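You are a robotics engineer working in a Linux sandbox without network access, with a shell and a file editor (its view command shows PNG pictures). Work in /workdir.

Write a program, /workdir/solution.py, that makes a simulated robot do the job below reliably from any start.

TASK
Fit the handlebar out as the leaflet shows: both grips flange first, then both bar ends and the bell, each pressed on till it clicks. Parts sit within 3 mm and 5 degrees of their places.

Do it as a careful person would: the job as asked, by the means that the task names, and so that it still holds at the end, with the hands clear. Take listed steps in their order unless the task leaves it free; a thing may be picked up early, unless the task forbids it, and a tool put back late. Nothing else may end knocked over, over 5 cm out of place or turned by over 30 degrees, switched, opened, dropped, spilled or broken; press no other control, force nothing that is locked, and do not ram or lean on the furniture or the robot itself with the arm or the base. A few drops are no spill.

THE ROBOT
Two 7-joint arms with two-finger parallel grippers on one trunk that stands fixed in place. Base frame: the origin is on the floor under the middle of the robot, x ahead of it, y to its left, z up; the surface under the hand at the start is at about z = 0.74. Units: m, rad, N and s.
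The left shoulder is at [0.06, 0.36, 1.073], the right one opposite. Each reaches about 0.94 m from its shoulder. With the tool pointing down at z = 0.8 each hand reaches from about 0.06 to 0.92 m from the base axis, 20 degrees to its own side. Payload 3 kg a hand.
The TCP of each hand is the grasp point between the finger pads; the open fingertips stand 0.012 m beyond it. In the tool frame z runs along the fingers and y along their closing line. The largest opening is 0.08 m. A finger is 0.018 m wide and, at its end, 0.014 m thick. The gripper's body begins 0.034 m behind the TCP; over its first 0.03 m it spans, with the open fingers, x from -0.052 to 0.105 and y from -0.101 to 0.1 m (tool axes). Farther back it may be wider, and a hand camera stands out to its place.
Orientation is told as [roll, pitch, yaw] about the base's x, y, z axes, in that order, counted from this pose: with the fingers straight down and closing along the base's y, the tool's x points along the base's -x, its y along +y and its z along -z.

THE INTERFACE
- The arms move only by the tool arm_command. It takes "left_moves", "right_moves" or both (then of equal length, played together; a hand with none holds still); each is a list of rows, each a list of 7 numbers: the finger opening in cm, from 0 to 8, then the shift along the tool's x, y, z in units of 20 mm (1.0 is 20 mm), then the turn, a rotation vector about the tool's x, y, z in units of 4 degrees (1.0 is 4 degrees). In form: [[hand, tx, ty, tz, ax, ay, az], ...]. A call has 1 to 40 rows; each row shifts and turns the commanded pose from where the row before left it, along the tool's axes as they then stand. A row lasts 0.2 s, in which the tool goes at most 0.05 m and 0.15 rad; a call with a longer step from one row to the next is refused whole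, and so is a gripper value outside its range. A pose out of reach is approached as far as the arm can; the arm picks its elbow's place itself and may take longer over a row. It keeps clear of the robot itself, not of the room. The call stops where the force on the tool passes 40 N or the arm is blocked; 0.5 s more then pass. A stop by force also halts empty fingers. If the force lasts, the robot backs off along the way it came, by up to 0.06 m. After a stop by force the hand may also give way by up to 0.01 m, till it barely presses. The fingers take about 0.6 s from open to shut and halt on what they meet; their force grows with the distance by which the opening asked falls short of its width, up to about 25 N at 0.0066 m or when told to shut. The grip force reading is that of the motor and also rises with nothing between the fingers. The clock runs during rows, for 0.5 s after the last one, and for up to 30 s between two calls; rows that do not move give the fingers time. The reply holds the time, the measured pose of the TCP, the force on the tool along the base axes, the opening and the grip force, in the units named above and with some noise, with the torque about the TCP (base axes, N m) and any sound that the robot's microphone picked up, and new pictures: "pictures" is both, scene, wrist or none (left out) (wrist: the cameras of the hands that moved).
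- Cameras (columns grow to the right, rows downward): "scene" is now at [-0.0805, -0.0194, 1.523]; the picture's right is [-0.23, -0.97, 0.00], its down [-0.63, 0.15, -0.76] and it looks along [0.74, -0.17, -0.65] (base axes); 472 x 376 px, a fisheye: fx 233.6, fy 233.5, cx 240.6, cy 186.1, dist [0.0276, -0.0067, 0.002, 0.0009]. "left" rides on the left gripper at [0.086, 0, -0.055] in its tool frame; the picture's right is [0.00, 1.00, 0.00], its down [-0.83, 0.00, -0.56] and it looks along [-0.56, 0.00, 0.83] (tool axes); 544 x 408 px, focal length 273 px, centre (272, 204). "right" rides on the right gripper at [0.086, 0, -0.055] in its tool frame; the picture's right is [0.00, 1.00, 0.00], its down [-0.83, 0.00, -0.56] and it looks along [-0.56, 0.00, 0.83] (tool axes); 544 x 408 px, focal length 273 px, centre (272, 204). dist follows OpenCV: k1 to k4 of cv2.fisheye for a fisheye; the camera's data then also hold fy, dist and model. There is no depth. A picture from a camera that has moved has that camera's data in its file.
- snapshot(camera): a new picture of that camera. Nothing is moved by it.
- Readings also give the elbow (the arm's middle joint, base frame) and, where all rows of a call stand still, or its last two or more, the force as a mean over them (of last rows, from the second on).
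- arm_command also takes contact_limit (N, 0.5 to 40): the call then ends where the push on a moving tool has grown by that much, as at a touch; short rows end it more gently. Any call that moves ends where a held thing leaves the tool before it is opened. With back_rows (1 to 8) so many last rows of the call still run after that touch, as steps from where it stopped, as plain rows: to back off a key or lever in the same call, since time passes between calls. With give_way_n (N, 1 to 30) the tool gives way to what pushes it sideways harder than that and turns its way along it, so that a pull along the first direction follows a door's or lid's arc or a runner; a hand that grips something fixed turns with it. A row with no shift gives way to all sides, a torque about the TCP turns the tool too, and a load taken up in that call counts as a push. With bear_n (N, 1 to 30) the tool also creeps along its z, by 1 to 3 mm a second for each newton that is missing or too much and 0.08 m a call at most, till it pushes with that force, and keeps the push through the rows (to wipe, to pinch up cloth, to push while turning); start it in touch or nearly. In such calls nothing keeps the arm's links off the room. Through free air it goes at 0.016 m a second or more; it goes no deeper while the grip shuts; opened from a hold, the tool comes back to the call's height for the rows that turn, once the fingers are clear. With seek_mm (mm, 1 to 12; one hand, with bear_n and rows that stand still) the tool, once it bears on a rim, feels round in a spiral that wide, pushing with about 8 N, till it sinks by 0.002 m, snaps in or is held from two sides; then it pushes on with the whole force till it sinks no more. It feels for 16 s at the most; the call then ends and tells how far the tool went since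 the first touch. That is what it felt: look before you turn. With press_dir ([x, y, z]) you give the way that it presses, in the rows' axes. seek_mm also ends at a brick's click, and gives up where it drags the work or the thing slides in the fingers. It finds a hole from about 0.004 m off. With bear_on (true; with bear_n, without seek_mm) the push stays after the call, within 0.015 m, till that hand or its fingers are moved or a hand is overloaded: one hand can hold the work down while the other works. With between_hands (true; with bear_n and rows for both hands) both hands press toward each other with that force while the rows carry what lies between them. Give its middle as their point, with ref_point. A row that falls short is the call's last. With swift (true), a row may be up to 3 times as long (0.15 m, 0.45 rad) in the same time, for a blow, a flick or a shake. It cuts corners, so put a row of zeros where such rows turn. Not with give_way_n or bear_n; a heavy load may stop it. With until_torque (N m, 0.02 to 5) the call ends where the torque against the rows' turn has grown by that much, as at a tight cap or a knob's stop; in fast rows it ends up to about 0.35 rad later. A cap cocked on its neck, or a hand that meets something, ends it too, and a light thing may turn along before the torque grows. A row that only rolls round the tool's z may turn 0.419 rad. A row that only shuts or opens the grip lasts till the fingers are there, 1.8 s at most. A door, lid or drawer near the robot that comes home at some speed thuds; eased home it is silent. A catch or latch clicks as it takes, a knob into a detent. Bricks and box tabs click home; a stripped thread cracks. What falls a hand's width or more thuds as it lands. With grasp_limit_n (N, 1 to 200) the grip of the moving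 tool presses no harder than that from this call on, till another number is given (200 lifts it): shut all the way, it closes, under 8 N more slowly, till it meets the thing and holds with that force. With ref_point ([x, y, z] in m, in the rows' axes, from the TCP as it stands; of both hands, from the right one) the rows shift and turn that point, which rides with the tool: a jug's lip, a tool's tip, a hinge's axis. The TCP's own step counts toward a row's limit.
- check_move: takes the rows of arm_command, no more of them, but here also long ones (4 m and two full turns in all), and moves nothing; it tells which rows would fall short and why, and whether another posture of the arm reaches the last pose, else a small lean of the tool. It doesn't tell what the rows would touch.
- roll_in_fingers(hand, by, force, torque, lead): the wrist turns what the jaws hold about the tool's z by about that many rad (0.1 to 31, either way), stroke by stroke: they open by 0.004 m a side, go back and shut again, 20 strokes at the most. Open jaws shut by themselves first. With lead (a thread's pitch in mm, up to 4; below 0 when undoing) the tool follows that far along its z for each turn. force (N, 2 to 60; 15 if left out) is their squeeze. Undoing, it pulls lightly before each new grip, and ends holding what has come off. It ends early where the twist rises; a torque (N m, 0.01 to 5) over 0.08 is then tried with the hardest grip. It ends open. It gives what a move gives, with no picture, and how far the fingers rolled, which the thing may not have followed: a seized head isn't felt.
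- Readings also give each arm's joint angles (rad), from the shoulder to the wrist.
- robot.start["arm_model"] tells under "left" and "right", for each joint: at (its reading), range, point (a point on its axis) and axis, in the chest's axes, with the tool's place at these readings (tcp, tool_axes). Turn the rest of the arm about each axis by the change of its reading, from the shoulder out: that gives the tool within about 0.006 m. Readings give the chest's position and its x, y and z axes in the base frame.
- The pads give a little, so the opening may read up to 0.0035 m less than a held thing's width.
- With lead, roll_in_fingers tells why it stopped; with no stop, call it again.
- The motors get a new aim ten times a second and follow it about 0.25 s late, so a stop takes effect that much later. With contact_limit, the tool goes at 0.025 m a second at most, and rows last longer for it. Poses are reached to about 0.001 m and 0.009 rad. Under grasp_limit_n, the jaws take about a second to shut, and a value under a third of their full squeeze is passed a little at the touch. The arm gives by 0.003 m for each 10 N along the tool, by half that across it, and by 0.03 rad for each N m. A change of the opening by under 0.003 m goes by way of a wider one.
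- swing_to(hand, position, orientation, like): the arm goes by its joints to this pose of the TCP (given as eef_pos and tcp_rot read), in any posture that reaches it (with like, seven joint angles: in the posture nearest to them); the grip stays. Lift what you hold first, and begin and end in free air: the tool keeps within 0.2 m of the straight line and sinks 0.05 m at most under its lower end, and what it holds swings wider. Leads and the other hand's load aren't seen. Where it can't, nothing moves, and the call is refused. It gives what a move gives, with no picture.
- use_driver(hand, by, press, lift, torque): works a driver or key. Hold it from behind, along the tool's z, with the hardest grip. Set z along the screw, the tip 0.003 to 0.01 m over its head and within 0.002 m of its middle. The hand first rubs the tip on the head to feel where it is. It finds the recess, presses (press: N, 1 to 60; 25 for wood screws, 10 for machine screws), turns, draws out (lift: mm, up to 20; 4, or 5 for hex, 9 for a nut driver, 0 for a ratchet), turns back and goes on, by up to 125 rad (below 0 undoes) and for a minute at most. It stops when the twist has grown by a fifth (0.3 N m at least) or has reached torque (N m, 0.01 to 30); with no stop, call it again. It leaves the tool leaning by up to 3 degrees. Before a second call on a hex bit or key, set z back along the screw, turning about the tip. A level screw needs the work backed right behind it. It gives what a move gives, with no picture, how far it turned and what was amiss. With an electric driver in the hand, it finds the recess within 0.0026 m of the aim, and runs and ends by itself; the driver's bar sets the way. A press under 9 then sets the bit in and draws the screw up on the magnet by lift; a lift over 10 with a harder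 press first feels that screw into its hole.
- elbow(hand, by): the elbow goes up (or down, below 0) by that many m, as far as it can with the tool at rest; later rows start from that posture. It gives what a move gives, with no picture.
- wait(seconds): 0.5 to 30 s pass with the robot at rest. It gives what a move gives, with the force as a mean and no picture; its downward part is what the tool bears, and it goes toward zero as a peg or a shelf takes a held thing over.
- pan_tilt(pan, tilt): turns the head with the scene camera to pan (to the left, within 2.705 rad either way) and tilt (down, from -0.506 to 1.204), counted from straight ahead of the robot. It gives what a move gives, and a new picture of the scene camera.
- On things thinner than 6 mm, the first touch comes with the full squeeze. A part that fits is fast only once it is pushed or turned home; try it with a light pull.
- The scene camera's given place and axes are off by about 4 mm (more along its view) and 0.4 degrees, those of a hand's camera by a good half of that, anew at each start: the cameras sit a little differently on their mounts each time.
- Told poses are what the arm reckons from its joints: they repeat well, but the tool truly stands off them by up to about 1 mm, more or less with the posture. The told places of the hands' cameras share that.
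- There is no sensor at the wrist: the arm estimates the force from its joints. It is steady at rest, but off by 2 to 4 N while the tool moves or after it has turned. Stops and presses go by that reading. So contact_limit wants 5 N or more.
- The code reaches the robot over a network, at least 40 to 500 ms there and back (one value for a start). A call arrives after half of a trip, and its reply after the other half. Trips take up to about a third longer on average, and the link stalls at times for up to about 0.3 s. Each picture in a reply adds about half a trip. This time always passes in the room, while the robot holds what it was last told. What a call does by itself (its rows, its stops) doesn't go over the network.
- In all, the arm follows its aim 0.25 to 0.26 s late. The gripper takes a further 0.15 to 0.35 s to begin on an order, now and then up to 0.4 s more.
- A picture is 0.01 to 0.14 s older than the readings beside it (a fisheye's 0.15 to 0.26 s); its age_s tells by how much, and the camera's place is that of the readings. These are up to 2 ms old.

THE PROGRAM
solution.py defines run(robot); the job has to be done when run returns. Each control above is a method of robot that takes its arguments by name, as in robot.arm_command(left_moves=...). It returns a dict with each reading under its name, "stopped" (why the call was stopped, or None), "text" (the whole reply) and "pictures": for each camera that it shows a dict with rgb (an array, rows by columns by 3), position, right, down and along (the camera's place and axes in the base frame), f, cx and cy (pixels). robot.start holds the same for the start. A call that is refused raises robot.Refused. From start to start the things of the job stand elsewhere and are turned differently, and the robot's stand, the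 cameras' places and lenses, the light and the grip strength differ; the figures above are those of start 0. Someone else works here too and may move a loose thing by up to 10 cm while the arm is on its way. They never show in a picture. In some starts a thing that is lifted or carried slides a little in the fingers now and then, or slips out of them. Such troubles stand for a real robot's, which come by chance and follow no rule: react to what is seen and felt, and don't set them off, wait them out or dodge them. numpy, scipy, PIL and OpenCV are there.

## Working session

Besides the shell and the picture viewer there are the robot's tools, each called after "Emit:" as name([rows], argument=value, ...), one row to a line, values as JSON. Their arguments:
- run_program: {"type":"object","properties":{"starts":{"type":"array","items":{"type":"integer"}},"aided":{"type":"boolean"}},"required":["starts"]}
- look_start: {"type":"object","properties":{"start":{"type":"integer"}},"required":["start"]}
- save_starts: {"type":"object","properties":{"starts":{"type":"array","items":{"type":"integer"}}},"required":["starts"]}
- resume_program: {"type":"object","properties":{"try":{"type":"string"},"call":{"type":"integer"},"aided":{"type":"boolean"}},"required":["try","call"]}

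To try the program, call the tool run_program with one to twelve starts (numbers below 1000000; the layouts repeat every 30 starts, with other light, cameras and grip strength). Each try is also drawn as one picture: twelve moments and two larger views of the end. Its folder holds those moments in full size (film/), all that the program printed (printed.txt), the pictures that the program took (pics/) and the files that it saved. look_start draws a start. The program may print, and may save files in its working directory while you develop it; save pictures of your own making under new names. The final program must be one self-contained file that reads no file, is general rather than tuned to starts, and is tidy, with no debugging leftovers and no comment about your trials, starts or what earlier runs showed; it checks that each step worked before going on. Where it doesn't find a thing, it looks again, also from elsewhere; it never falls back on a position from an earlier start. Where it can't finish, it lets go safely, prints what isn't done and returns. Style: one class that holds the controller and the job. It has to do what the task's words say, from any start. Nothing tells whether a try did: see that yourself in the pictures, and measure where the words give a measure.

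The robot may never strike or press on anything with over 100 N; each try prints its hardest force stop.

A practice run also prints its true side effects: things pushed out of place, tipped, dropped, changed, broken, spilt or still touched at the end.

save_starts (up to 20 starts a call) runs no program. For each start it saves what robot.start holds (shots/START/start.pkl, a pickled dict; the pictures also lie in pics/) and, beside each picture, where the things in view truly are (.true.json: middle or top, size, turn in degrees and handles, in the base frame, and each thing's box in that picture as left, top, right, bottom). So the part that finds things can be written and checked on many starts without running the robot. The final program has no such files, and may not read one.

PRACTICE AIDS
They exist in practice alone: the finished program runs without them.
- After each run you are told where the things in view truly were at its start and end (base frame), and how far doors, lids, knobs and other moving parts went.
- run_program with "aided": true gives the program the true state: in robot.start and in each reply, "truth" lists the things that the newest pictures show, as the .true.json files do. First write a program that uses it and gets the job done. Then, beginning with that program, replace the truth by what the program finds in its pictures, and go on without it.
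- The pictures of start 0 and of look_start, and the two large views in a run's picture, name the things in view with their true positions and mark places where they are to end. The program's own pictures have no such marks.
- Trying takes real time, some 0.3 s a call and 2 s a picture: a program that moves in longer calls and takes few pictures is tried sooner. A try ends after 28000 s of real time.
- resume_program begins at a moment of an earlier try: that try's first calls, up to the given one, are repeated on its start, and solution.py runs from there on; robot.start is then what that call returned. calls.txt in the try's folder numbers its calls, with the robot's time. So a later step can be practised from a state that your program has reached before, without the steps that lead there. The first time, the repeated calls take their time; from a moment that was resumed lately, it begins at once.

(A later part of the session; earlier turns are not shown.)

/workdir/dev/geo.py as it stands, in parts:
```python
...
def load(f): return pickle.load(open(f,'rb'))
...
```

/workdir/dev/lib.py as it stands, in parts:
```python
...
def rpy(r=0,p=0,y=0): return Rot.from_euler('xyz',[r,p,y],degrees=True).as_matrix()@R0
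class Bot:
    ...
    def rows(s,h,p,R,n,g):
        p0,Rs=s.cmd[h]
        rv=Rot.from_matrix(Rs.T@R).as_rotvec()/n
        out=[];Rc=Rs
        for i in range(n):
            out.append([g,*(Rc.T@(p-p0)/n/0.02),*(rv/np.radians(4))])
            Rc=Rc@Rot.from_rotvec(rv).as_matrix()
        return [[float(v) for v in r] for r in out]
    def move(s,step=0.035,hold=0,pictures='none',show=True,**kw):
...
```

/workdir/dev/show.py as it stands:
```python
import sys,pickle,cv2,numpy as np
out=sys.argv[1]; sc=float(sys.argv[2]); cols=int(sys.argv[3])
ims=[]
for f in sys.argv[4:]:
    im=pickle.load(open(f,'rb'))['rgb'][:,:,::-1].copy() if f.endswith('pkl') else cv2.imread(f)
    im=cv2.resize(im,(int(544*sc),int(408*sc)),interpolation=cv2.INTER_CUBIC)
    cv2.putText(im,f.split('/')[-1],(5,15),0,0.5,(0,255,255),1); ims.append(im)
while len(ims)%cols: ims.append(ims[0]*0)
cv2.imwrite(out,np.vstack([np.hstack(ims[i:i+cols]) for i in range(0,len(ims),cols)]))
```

View /workdir/tmp/m.png

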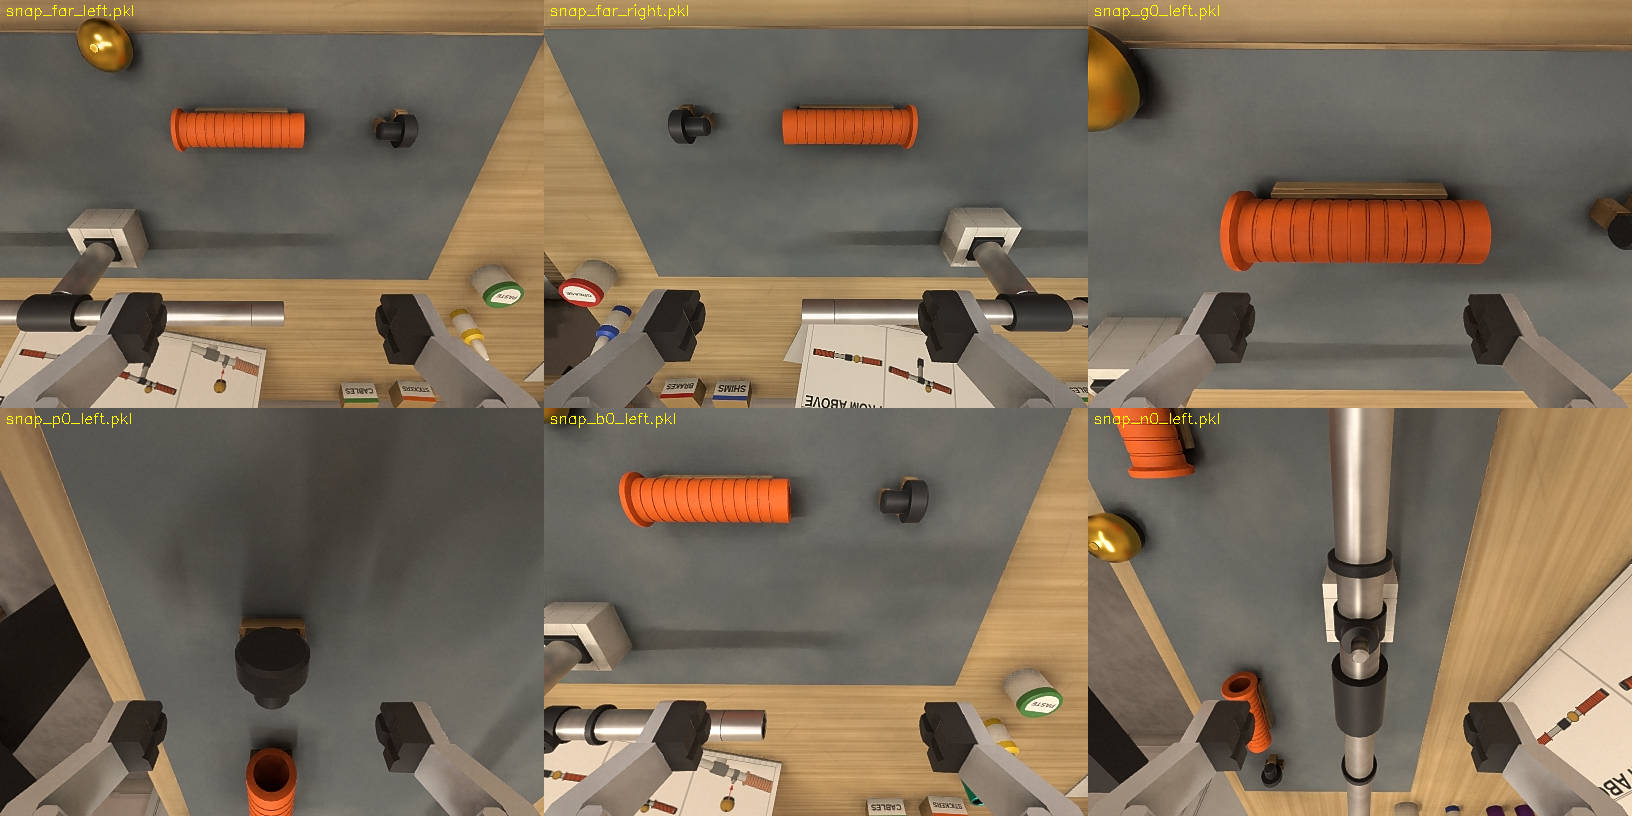

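```bash
cd /workdir; python dev/show.py tmp/m.png 1 3 runs/005_start0/snap_held_left.pkl runs/005_start0/snap_front_left.pkl runs/005_start0/snap_in0.25_left.pkl runs/005_start0/snap_in0.15_left.pkl runs/006_start0/snap_b3_left.pkl runs/006_start0/snap_p3_left.pkl runs/006_start0/snap_p4_left.pkl runs/007_start0/snap_l2_left.pkl runs/007_start0/snap_n2_left.pkl; cat runs/005_start0/printed.txt | tail -40
```

```text
  rows [8, 0, 0, 0, 0, 0, 0] 1 4.2 [0.4857, 0.1503, 0.8696] [-0.002, 0.0, -1.569] [4.9, -0.5, -6.7]
  rows [8, 0, 0, 0, 0, 0, 0] 3 5.4 [0.4857, 0.1502, 0.8696] [-0.002, 0.0, -1.569] [4.5, 0.0, -7.0]
  rows [8, 0, 0, 0, 0, 0, 0] 1 6.2 [0.4857, 0.1503, 0.8696] [-0.002, 0.0, -1.569] [4.9, -0.1, -6.5]
  rows [8, 0, 0.025, 0, 0, 0, 0] 1 7.0 [0.4857, 0.1502, 0.8697] [-0.002, 0.0, -1.569] [4.9, 0.2, -6.4]
  rows [8, 0, 0.025, 0, 0, 0, 0] 1 7.8 [0.4867, 0.1502, 0.8697] [-0.002, 0.0, -1.569] [4.4, 0.2, -8.5]
  rows [8, 0, 0.025, 0, 0, 0, 0] 1 8.6 [0.4867, 0.1501, 0.8699] [-0.002, 0.0, -1.569] [5.0, 0.3, -8.8]
  rows [8, 0, 0.025, 0, 0, 0, 0] 1 9.4 [0.4877, 0.15, 0.8697] [-0.002, 0.0, -1.569] [4.7, -0.4, -9.3]
  rows [8, 0, -0.025, 0, 0, 0, 0] 1 10.3 [0.4877, 0.1499, 0.8698] [-0.002, 0.0, -1.569] [4.9, 0.4, -9.2]
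  rows [8, 0, -0.025, 0, 0, 0, 0] 1 11.1 [0.4867, 0.1503, 0.8697] [-0.002, 0.0, -1.569] [4.7, 1.3, -7.9]
  rows [8, 0, -0.025, 0, 0, 0, 0] 1 11.9 [0.4866, 0.1504, 0.8696] [-0.002, 0.0, -1.569] [4.5, 1.1, -7.7]
  rows [8, 0, -0.025, 0, 0, 0, 0] 1 12.7 [0.4858, 0.1505, 0.87] [-0.002, 0.0, -1.569] [5.4, 1.0, -8.3]
t=13.5 left p [0.4855 0.1492 0.8698] err [-0.5 -0.8 -0.2] rot [-0.    0.11  0.1 ] F [5.0, 1.1, -8.2] T [-0.23, 0.82, -0.2] gap 0.0801 0.0
t=14.3 left p [0.4867 0.1503 0.8694] err [ 0.7  0.3 -0.6] rot [ 0.    0.11 -0.41] F [4.8, 0.3, -7.7] T [-0.25, 0.79, -0.18] gap 0.0801 0.1
t=15.1 left p [0.4855 0.1503 0.8707] err [-0.5  0.3  0.7] rot [-0.11 -0.4   0.1 ] F [4.4, 0.5, -8.4] T [-0.21, 0.73, -0.27] gap 0.0801 0.0
t=17.5 left p [0.4853 0.15   0.7746] err [-0.7 -0.  -0.4] rot [0.11 0.11 0.1 ] F [4.0, -0.5, -8.2] T [-0.07, 0.65, -0.14] gap 0.0599 0.0
t=19.5 left p [0.4858 0.1499 0.7747] err [-0.2 -0.1 -0.3] rot [ 0.11  0.17 -0.01] F [3.1, 0.9, -8.1] T [-0.32, 1.13, -0.26] gap 0.0305 25.0
t=21.0 left p [0.4861 0.1504 0.8201] err [0.1 0.4 0.1] rot [0.11 0.17 0.1 ] F [5.0, 0.0, -8.7] T [-0.2, 0.67, -0.32] gap 0.0302 24.4
t=23.4 left p [0.5669 0.2696 0.8801] err [ 0.9 -0.4  0.1] rot [-0.11 -0.29 -0.13] F [4.5, 0.6, -10.1] T [-0.39, 0.56, -0.3] gap 0.0302 25.3
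t=25.0 left p [0.6255 0.2698 0.8794] err [-0.5 -0.2 -0.6] rot [-0.11 -0.11 -0.13] F [4.0, -0.5, -8.5] T [-0.2, 0.63, -0.24] gap 0.0302 25.1
t=26.2 left p [0.6262 0.2699 0.8803] err [ 0.2 -0.1  0.3] rot [-0.11 -0.11 -0.13] F [5.0, 0.8, -8.4] T [-0.31, 0.72, -0.28] gap 0.0302 24.8
[{'name': 'orange handlebar grip', 'centre': [0.626, 0.27, 0.88], 'size': [0.04, 0.038, 0.12], 'yaw': 168.0, 'tilt': 90, 'foot_top_z': [0.86, 0.901]}, {'name': 'black bar end', 'centre': [0.485, 0.297, 0.776], 'size': [0.031, 0.031, 0.031], 'yaw': -113.0, 'tilt': 89, 'foot_top_z': [0.76, 0.791]}, {'name': 'orange handlebar grip', 'centre': [0.486, -0.19, 0.775], 'size': [0.04, 0.038, 0.12], 'yaw': -105.0, 'tilt': 90, 'foot_top_z': [0.755, 0.795]}, {'name': 'black bar end', 'centre': [0.486, -0.337, 0.776], 'size': [0.031, 0.031, 0.031], 'yaw': -115.0, 'tilt': 89, 'foot_top_z': [0.76, 0.791]}, {'name': 'brass bell', 'centre': [0.416, 0.04, 0.768], 'size': [0.04, 0.04, 0.032], 'yaw': 69.0, 'tilt': 0, 'foot_top_z': [0.752, 0.784]}, {'name': 'silver handlebar', 'centre': [0.625, -0.02, 0.828], 'size': [0.364, 0.034, 0.153], 'yaw': -90.0, 'tilt': 0, 'foot_top_z': [0.752, 0.905]}, {'name': 'paste pot', 'centre': [0.726, 0.515, 0.761], 'size': [0.049, 0.049, 0.042], 'yaw': -100.0, 'tilt': 0, 'foot_top_z': [0.74, 0.782]}, {'name': 'handlebar kit board', 'centre': [0.565, -0.02, 0.766], 'size': [0.88, 0.32, 0.052], 'yaw': -90.0, 'tilt': 0, 'foot_top_z': [0.74, 0.792]}, {'name': 'lube dropper', 'centre': [0.826, 0.51, 0.779], 'size': [0.029, 0.029, 0.078], 'yaw': 90.0, 'tilt': 0, 'foot_top_z': [0.74, 0.818]}, {'name': 'teal stunt peg', 'centre': [0.916, 0.51, 0.765], 'size': [0.035, 0.035, 0.05], 'yaw': 90.0, 'tilt': 0, 'foot_top_z': [0.74, 0.79]}, {'name': 'white axle bolt pack', 'centre': [0.546, 0.65, 0.751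], 'size': [0.09, 0.044, 0.022], 'yaw': -86.0, 'tilt': 0, 'foot_top_z': [0.74, 0.762]}, {'name': 'teal stunt peg', 'centre': [0.976, 0.52, 0.765], 'size': [0.035, 0.035, 0.05], 'yaw': 90.0, 'tilt': 0, 'foot_top_z': [0.74, 0.79]}]
t=28.3 left p [0.6265 0.2447 0.8794] err [ 0.5 -0.3 -0.6] rot [0.11 0.4  0.1 ] F [0.0, -1.1, -0.4] T [0.13, 0.05, 0.06] gap 0.0302 25.2
[([0.626, 0.245, 0.879], 178.0, 90), ([0.486, -0.19, 0.775], -105.0, 90), ([0.625, -0.02, 0.829], -90.0, 0)]
t=30.1 left p [0.6257 0.2303 0.8802] err [-0.3  0.3  0.2] rot [ 0.11 -0.11  0.1 ] F [-2.0, 1.4, -0.9] T [-0.15, -0.1, 0.01] gap 0.0302 24.5
[([0.626, 0.23, 0.88], 176.0, 90), ([0.486, -0.19, 0.775], -106.0, 90), ([0.625, -0.02, 0.829], -90.0, 1)]
t=32.6 left p [0.6259 0.2004 0.8797] err [-0.1  0.4 -0.3] rot [ 0.17 -0.11 -0.01] F [-0.4, 0.6, -0.7] T [0.12, 0.1, -0.07] gap 0.0302 25.3
[([0.626, 0.2, 0.88], -179.0, 90), ([0.486, -0.19, 0.775], -115.0, 90), ([0.625, -0.021, 0.829], -90.0, 1)]
t=35.2 left p [0.6257 0.1704 0.8801] err [-0.3  0.4  0.1] rot [ 0.    0.06 -0.01] F [-2.1, 0.7, -3.2] T [0.33, -0.15, -0.15] gap 0.0302 24.8
[([0.626, 0.17, 0.88], -167.0, 90), ([0.486, -0.19, 0.775], -106.0, 90), ([0.625, -0.021, 0.829], -90.0, 1)]
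t=37.5 left p [0.6259 0.1449 0.88  ] err [-0.1 -0.1  0. ] rot [ 0.    0.06 -0.01] F [0.4, 0.7, -3.4] T [0.25, 0.17, -0.02] gap 0.0302 25.0
[([0.626, 0.145, 0.88], -155.0, 90), ([0.486, -0.19, 0.775], -102.0, 90), ([0.626, -0.021, 0.829], -90.0, 1)]
t=39.1 left p [0.6264 0.1355 0.8799] err [ 0.4  0.5 -0.1] rot [ 0.    0.06 -0.01] F [-2.1, 2.5, -2.6] T [0.2, -0.01, -0.1] gap 0.0302 25.3
[([0.627, 0.135, 0.88], -150.0, 90), ([0.486, -0.19, 0.775], -121.0, 90), ([0.626, -0.021, 0.829], -90.0, 1)]
t=40.7 left p [0.6265 0.1305 0.88  ] err [0.5 0.5 0. ] rot [0.11 0.   0.1 ] F [0.6, 3.5, -3.1] T [0.13, 0.01, -0.06] gap 0.0302 25.2
   >> None ['heard: snap']
[([0.626, 0.13, 0.88], -129.0, 89), ([0.486, -0.19, 0.775], -96.0, 90), ([0.626, -0.021, 0.829], -90.0, 1)]
t=42.3 left p [0.6266 0.1303 0.8803] err [0.6 5.3 0.3] rot [0.23 0.11 0.1 ] F [-1.2, 13.0, -1.0] T [0.2, 0.03, -0.2] gap 0.0302 25.1
[([0.627, 0.13, 0.88], -124.0, 89), ([0.486, -0.19, 0.775], -154.0, 90), ([0.626, -0.021, 0.829], -90.0, 1)]
t=44.9 left p [0.6255 0.1238 0.8812] err [-1.1 -6.5  0.9] rot [-0.52 -0.34  0.1 ] F [0.0, -0.6, 0.0] T [0.03, -0.19, -0.02] gap 0.07 0.0
t=46.2 left p [0.6271 0.1306 0.9602] err [ 0.5  0.3 -0.1] rot [0.11 0.4  0.1 ] F [0.2, -1.3, 0.6] T [0.12, -0.02, 0.1] gap 0.07 0.0
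```

View /workdir/tmp/m.png

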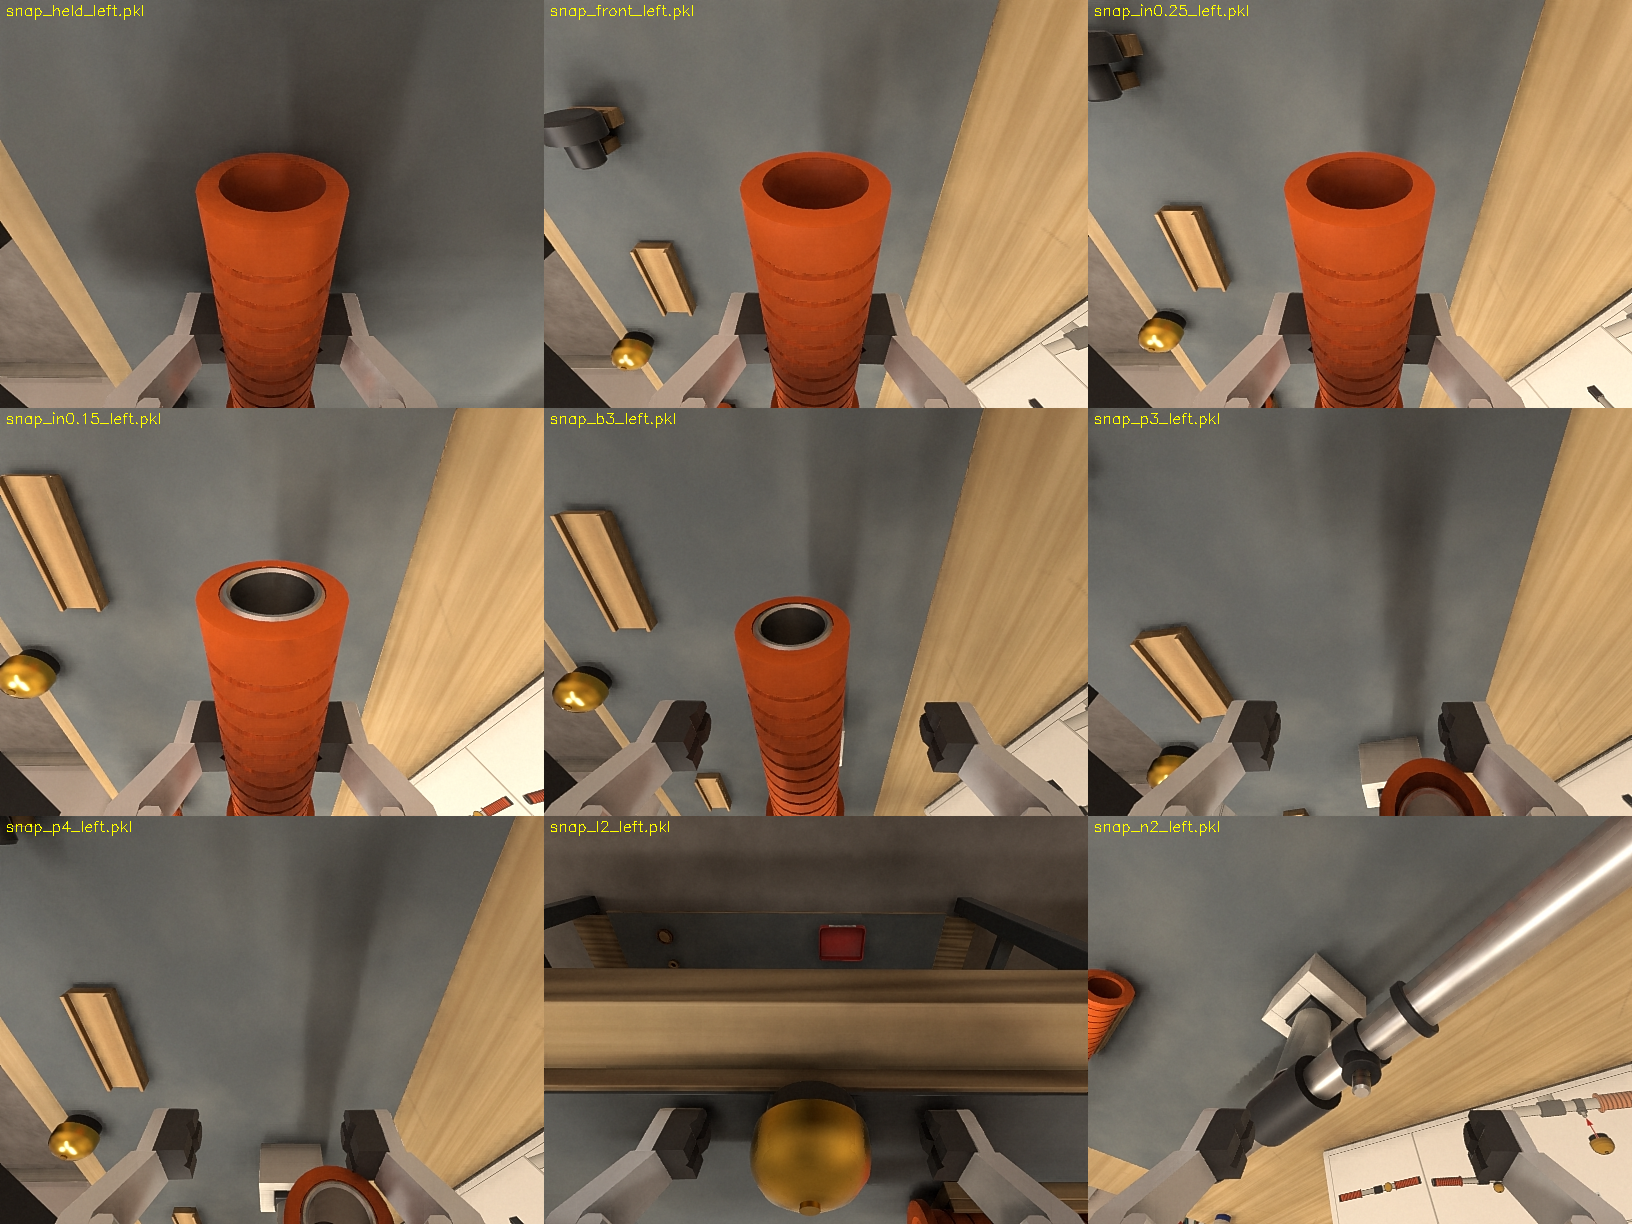

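```bash
cd /workdir; cat > dev/e5.py <<'EOF'
def run(robot):
    b=Bot(robot)
    def chk(h,*goals):
        keep=dict(b.cmd); rows=[]
        for p,R in goals:
            rows+=b.rows(h,np.array(p,float),R,1,8); b.cmd[h]=(np.array(p,float),R)
        b.cmd=keep
        t=time.time()
        try:
            r=robot.check_move(**{h+'_moves':rows}); print(h,[g[0] for g in goals],round(time.time()-t,2),r if len(r)<6 else (list(r),r['text']))
        except robot.Refused as e: print('refused',e)
    chk('left',([0.6,0.2,0.95],rpy(0,0,-90)))
    chk('left',([0.6,0.2,0.95],rpy(0,0,-90)),([1.0,0.2,0.95],rpy(0,0,-90)),([0.6,0.2,0.95],rpy(0,0,-90)))
    for x,y in ((0.626,0.03),(0.486,0.05),(0.776,0.03),(0.776,0.35),(0.486,0.4)):
        for yaw in (90,110,130):
            chk('left',([x,y,0.95],rpy(0,0,yaw)),([x,y,0.8],rpy(0,0,yaw)))
    for x,y in ((0.626,-0.07),(0.486,-0.09),(0.776,-0.07),(0.776,-0.39),(0.486,-0.44)):
        for yaw in (90,110,130):
            chk('right',([x,y,0.95],rpy(0,0,-yaw)),([x,y,0.8],rpy(0,0,-yaw)))
    print(robot.start['arm_model']); print(robot.start['text'])
    for x,y in ((0.626,0.03),(0.486,0.05),(0.776,0.03)):
        b.move(left=([x,y,0.97],rpy(0,0,90)),right=([0.4,-0.45,1.05],rpy())); print(b.last['left_joint angles'],b.last['left_elbow'])
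    b.move(left=([0.4,0.45,1.05],rpy()))
    for x,y in ((0.626,-0.07),(0.486,-0.09),(0.776,-0.07)):
        b.move(right=([x,y,0.97],rpy(0,0,-90))); print(b.last['right_joint angles'],b.last['right_elbow'])
    print(b.last['text'])
EOF
cat dev/lib.py dev/e5.py > solution.py
python - <<'EOF'
import json,glob,numpy as np
for n in range(30):
    import pickle
    st=pickle.load(open(f'/workdir/shots/{n}/start.pkl','rb'))
    T={}
    for f in glob.glob(f'/workdir/shots/{n}/pics/*.true.json')+glob.glob(f'/workdir/shots/{n}/*.true.json'):
        j=json.load(open(f))
        for t in (j if isinstance(j,list) else j.get('things',j)):
            T[t['name']]=t
    print(n,[T[k].get('centre') for k in('silver handlebar','brass bell') if k in T],st['chest position'],st['chest axes'][0],st['left_eef_pos'],st['right_eef_pos'])
EOF
```

```text
0 [[0.626, -0.02, 0.828], [0.417, 0.04, 0.768]] [0.0, -0.0, 1.073] [1.0, 0.0004, 0.0] [0.5151, 0.1973, 1.1356] [0.456, -0.2457, 1.168]
1 [[0.626, 0.03, 0.828], [0.566, 0.339, 0.768]] [0.0001, 0.0, 1.073] [1.0, 0.0004, 0.0] [0.54, 0.2801, 1.1846] [0.6453, -0.1647, 1.1731]
2 [[0.726, 0.03, 0.828], [0.602, 0.068, 0.768]] [0.0, -0.0001, 1.0729] [1.0, 0.0, 0.0] [0.5237, 0.2485, 1.0942] [0.5196, -0.1603, 1.1257]
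3 [[0.726, 0.03, 0.828], [0.534, 0.058, 0.768]] [-0.0001, 0.0, 1.0731] [1.0, 0.0, 0.0] [0.5573, 0.2242, 1.1873] [0.6388, -0.27, 1.1202]
4 [[0.776, -0.07, 0.828], [0.699, 0.134, 0.768]] [-0.0001, -0.0001, 1.073] [1.0, 0.0, 0.0] [0.5853, 0.1714, 1.1426] [0.5726, -0.2999, 1.0981]
5 [[0.626, -0.02, 0.828], [0.557, 0.159, 0.768]] [-0.0001, 0.0002, 1.0731] [1.0, 0.0004, 0.0] [0.6008, 0.3039, 1.1613] [0.5104, -0.1476, 1.1917]
6 [[0.726, -0.02, 0.828], [0.663, 0.257, 0.768]] [-0.0001, 0.0001, 1.0731] [1.0, 0.0004, 0.0] [0.5036, 0.2221, 1.1371] [0.6446, -0.2085, 1.0849]
7 [[0.776, 0.03, 0.828], [0.691, 0.235, 0.768]] [0.0, 0.0001, 1.073] [1.0, 0.0004, 0.0] [0.4714, 0.2384, 1.087] [0.5859, -0.2434, 1.1306]
8 [[0.676, 0.08, 0.828], [0.618, 0.229, 0.768]] [-0.0001, -0.0001, 1.073] [1.0, 0.0, 0.0] [0.5071, 0.3427, 1.1344] [0.3333, -0.0426, 1.1724]
9 [[0.626, -0.02, 0.828], [0.584, 0.219, 0.768]] [-0.0, -0.0, 1.0728] [1.0, 0.0, 0.0] [0.4944, 0.2348, 1.167] [0.5154, -0.1577, 1.0879]
10 [[0.626, -0.12, 0.828], [0.409, 0.002, 0.768]] [-0.0001, -0.0001, 1.0731] [1.0, 0.0, 0.0] [0.6431, 0.1743, 1.1499] [0.5389, -0.3374, 1.1117]
11 [[0.676, 0.03, 0.828], [0.476, 0.069, 0.768]] [-0.0001, -0.0, 1.073] [1.0, 0.0, 0.0] [0.5567, 0.2197, 1.1907] [0.5348, -0.1452, 1.1376]
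12 [[0.776, 0.08, 0.828], [0.693, 0.319, 0.768]] [0.0002, -0.0001, 1.073] [1.0, 0.0004, 0.0] [0.458, 0.2651, 1.0865] [0.6351, -0.1235, 1.1749]
13 [[0.726, -0.07, 0.828], [0.548, 0.192, 0.768]] [0.0, -0.0001, 1.0731] [1.0, 0.0004, 0.0] [0.5738, 0.2346, 1.1753] [0.4844, -0.1883, 1.1601]
14 [[0.676, -0.02, 0.828], [0.621, 0.079, 0.768]] [-0.0, -0.0001, 1.0731] [1.0, 0.0, 0.0] [0.5396, 0.2043, 1.1054] [0.5531, -0.2902, 1.112]
15 [[0.726, -0.12, 0.828], [0.663, 0.059, 0.768]] [-0.0001, -0.0001, 1.0731] [1.0, 0.0004, 0.0] [0.5907, 0.1959, 1.1877] [0.6053, -0.303, 1.0907]
16 [[0.726, -0.07, 0.828], [0.655, 0.153, 0.768]] [-0.0001, 0.0001, 1.0731] [1.0, 0.0, 0.0] [0.5413, 0.2571, 1.1406] [0.5591, -0.231, 1.1664]
17 [[0.776, -0.02, 0.828], [0.69, 0.028, 0.768]] [0.0001, 0.0001, 1.073] [1.0, 0.0, 0.0] [0.4866, 0.2458, 1.1517] [0.5701, -0.2141, 1.1613]
18 [[0.776, -0.12, 0.828], [0.665, -0.077, 0.768]] [0.0001, 0.0002, 1.0731] [1.0, 0.0004, 0.0] [0.6617, 0.1547, 1.166] [0.5053, -0.2895, 1.1547]
19 [[0.726, -0.12, 0.828], [0.646, -0.101, 0.768]] [-0.0001, 0.0001, 1.073] [1.0, 0.0, 0.0] [0.6414, 0.1658, 1.1256] [0.5665, -0.3207, 1.1909]
20 [[0.726, 0.03, 0.828], [0.61, 0.09, 0.768]] [-0.0002, -0.0001, 1.0729] [1.0, 0.0, 0.0] [0.4767, 0.2782, 1.1065] [0.4895, -0.1768, 1.1005]
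21 [[0.776, -0.02, 0.828], [0.675, 0.043, 0.768]] [-0.0002, 0.0, 1.073] [1.0, 0.0004, 0.0] [0.6398, 0.2308, 1.1824] [0.6165, -0.3189, 1.1023]
22 [[0.776, -0.02, 0.828], [0.592, 0.012, 0.768]] [0.0001, -0.0, 1.0731] [1.0, 0.0, 0.0] [0.5422, 0.2407, 1.1153] [0.4847, -0.2574, 1.1453]
23 [[0.726, 0.03, 0.828], [0.488, 0.275, 0.761]] [0.0001, -0.0001, 1.073] [1.0, 0.0004, 0.0] [0.4243, 0.2932, 1.1301] [0.6174, -0.1146, 1.1856]
24 [[0.676, -0.02, 0.828], [0.598, 0.06, 0.768]] [0.0001, 0.0001, 1.0729] [1.0, 0.0004, 0.0] [0.5741, 0.2648, 1.1823] [0.5109, -0.1829, 1.1496]
25 [[0.776, -0.12, 0.828], [0.7, -0.039, 0.768]] [-0.0, -0.0, 1.0732] [1.0, 0.0004, 0.0] [0.5628, 0.1395, 1.146] [0.5228, -0.2673, 1.0954]
26 [[0.626, 0.03, 0.828], [0.566, 0.078, 0.768]] [0.0, 0.0001, 1.0732] [1.0, 0.0, 0.0] [0.5514, 0.2911, 1.1667] [0.5256, -0.1769, 1.0848]
27 [[0.776, -0.12, 0.828], [0.647, -0.071, 0.768]] [-0.0, 0.0, 1.0731] [1.0, 0.0004, 0.0] [0.5566, 0.1424, 1.1484] [0.5355, -0.3339, 1.1364]
28 [[0.565, 0.23, 0.768]] [0.0, 0.0, 1.0729] [1.0, 0.0, 0.0] [0.4918, 0.1557, 1.1527] [0.5506, -0.3129, 1.1909]
29 [[0.776, -0.07, 0.828], [0.716, 0.001, 0.768]] [-0.0002, -0.0, 1.0731] [1.0, 0.0, 0.0] [0.5842, 0.1664, 1.1005] [0.5359, -0.2448, 1.0912]
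```

Emit:
run_program(starts=[0], aided=true)

```text
start 0: the program ran to its end; ended at 24 s after 39 calls; force stops 0; side effects: none; picture: runs/008_start0/film.png
truly, at the start (base frame, m): orange handlebar grip middle [0.486, 0.15, 0.775], turned -80.0 degrees; black bar end middle [0.486, 0.298, 0.775], turned -90.0 degrees; orange handlebar grip middle [0.486, -0.19, 0.775], turned -100.0 degrees; black bar end middle [0.486, -0.337, 0.775], turned -90.0 degrees; brass bell middle [0.417, 0.04, 0.768], turned 69.0 degrees; silver handlebar middle [0.626, -0.02, 0.828], turned -90.0 degrees; handlebar kit board middle [0.566, -0.02, 0.766], turned -90.0 degrees
truly, at the end (base frame, m): orange handlebar grip middle [0.486, 0.15, 0.775], turned -80.0 degrees; black bar end middle [0.486, 0.298, 0.775], turned -90.0 degrees; orange handlebar grip middle [0.486, -0.19, 0.775], turned -100.0 degrees; black bar end middle [0.486, -0.337, 0.775], turned -90.0 degrees; brass bell middle [0.417, 0.04, 0.768], turned 69.0 degrees; silver handlebar middle [0.626, -0.02, 0.828], turned -90.0 degrees; handlebar leaflet middle [0.966, -0.058, 0.873], turned -108.0 degrees; handlebar kit board middle [0.566, -0.02, 0.766], turned -90.0 degrees; white axle bolt pack middle [0.546, 0.65, 0.751], turned -86.0 degrees; paste pot middle [0.726, 0.515, 0.761], turned -100.0 degrees
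4  0.6] rot [-0.    0.06  0.17] F [0.9, 1.9, -0.3] T [-0.16, -0.11, -0.23] gap 0.0801 0.0
[0.604, 0.422, -0.086, 1.754, 0.044, 0.97, 2.075] [0.2319, 0.2499, 1.3279]
t=8.4 left p [0.4855 0.0501 0.9706] err [-0.5  0.1  0.6] rot [-0.11 -0.    0.01] F [-3.4, 0.4, 7.1] T [0.26, -0.55, 0.22] gap 0.0801 0.0
t=8.4 right p [ 0.4    -0.4503  1.0504] err [ 0.  -0.3  0.4] rot [-0.    0.06  0.11] F [1.5, 1.0, -0.3] T [0.0, -0.08, -0.2] gap 0.0801 0.1
[1.7, 0.14, -1.08, 2.264, 0.171, 0.817, 2.077] [0.1211, 0.2692, 1.3802]
t=11.6 left p [0.7755 0.0295 0.9706] err [-0.5 -0.5  0.6] rot [ 0.11  0.11 -0.1 ] F [-4.5, 0.7, 8.0] T [0.18, -0.56, 0.25] gap 0.0801 0.1
t=11.6 right p [ 0.3995 -0.4502  1.0507] err [-0.5 -0.2  0.7] rot [-0.    0.06  0.11] F [1.2, 0.3, -0.7] T [0.21, -0.08, 0.0] gap 0.0801 0.0
[0.73, 1.073, -0.688, 0.796, 0.597, 1.422, 1.822] [0.3251, 0.194, 1.1681]
t=15.8 left p [0.3994 0.4489 1.0517] err [-0.6 -1.1  1.7] rot [-0.06 -0.11 -0.  ] F [0.5, -1.1, 0.2] T [0.09, 0.06, 0.02] gap 0.0801 0.0
t=19.5 right p [ 0.6257 -0.07    0.9703] err [-0.3  0.   0.3] rot [-0.11  0.17 -0.01] F [1.0, 2.6, -6.5] T [-0.32, 0.27, -0.01] gap 0.0801 0.0
[0.393, 0.368, 0.089, 1.838, -0.04, 0.941, 2.07] [0.233, -0.2799, 1.3379]
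t=21.6 right p [ 0.4865 -0.0907  0.9706] err [ 0.5 -0.7  0.6] rot [ 0.    0.11 -0.01] F [-1.0, 2.0, -2.4] T [0.07, 0.03, -0.09] gap 0.0801 0.1
[1.997, 0.063, -1.435, 2.339, 0.087, 0.798, 2.07] [0.1222, -0.2981, 1.3877]
t=24.0 right p [ 0.7756 -0.0697  0.9701] err [-0.4  0.3  0.1] rot [-0.11  0.17  0.1 ] F [0.1, 2.3, -3.8] T [-0.14, 0.1, -0.17] gap 0.0801 0.0
[0.785, 1.007, -0.775, 0.983, 0.648, 1.368, 1.717] [0.3121, -0.1901, 1.1922]
time_s: 24.0
left_eef_pos: [0.3995, 0.4493, 1.0519]
left_tcp_rot: [-0.001, -0.002, 0.001]
left_wrist_force: [0.2, -0.1, -0.3]
left_torque: [0.02, 0.06, 0.08]
left_finger_gap: 0.0801
left_finger_force: 0.0
left_joint angles: [0.714, -0.932, -0.866, 2.648, -0.689, 1.288, 0.328]
left_elbow: [-0.0669, 0.5531, 1.3041]
right_eef_pos: [0.7756, -0.0697, 0.9701]
right_tcp_rot: [-0.003, -0.002, -1.569]
right_wrist_force: [0.1, 2.3, -3.8]
right_torque: [-0.14, 0.1, -0.17]
right_finger_gap: 0.0801
right_finger_force: 0.0
right_joint angles: [0.785, 1.007, -0.775, 0.983, 0.648, 1.368, 1.717]
right_elbow: [0.3121, -0.1901, 1.1922]
right joints allow a turn about the tool's z of: [0.349, -5.585]
chest position: [-0.0003, 0.0002, 1.073]
chest axes: [[1.0, 0.0, 0.0003], [0.0, 1.0, -0.0002], [-0.0003, 0.0002, 1.0]]
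head pan, tilt: [-0.227, 0.703]
```

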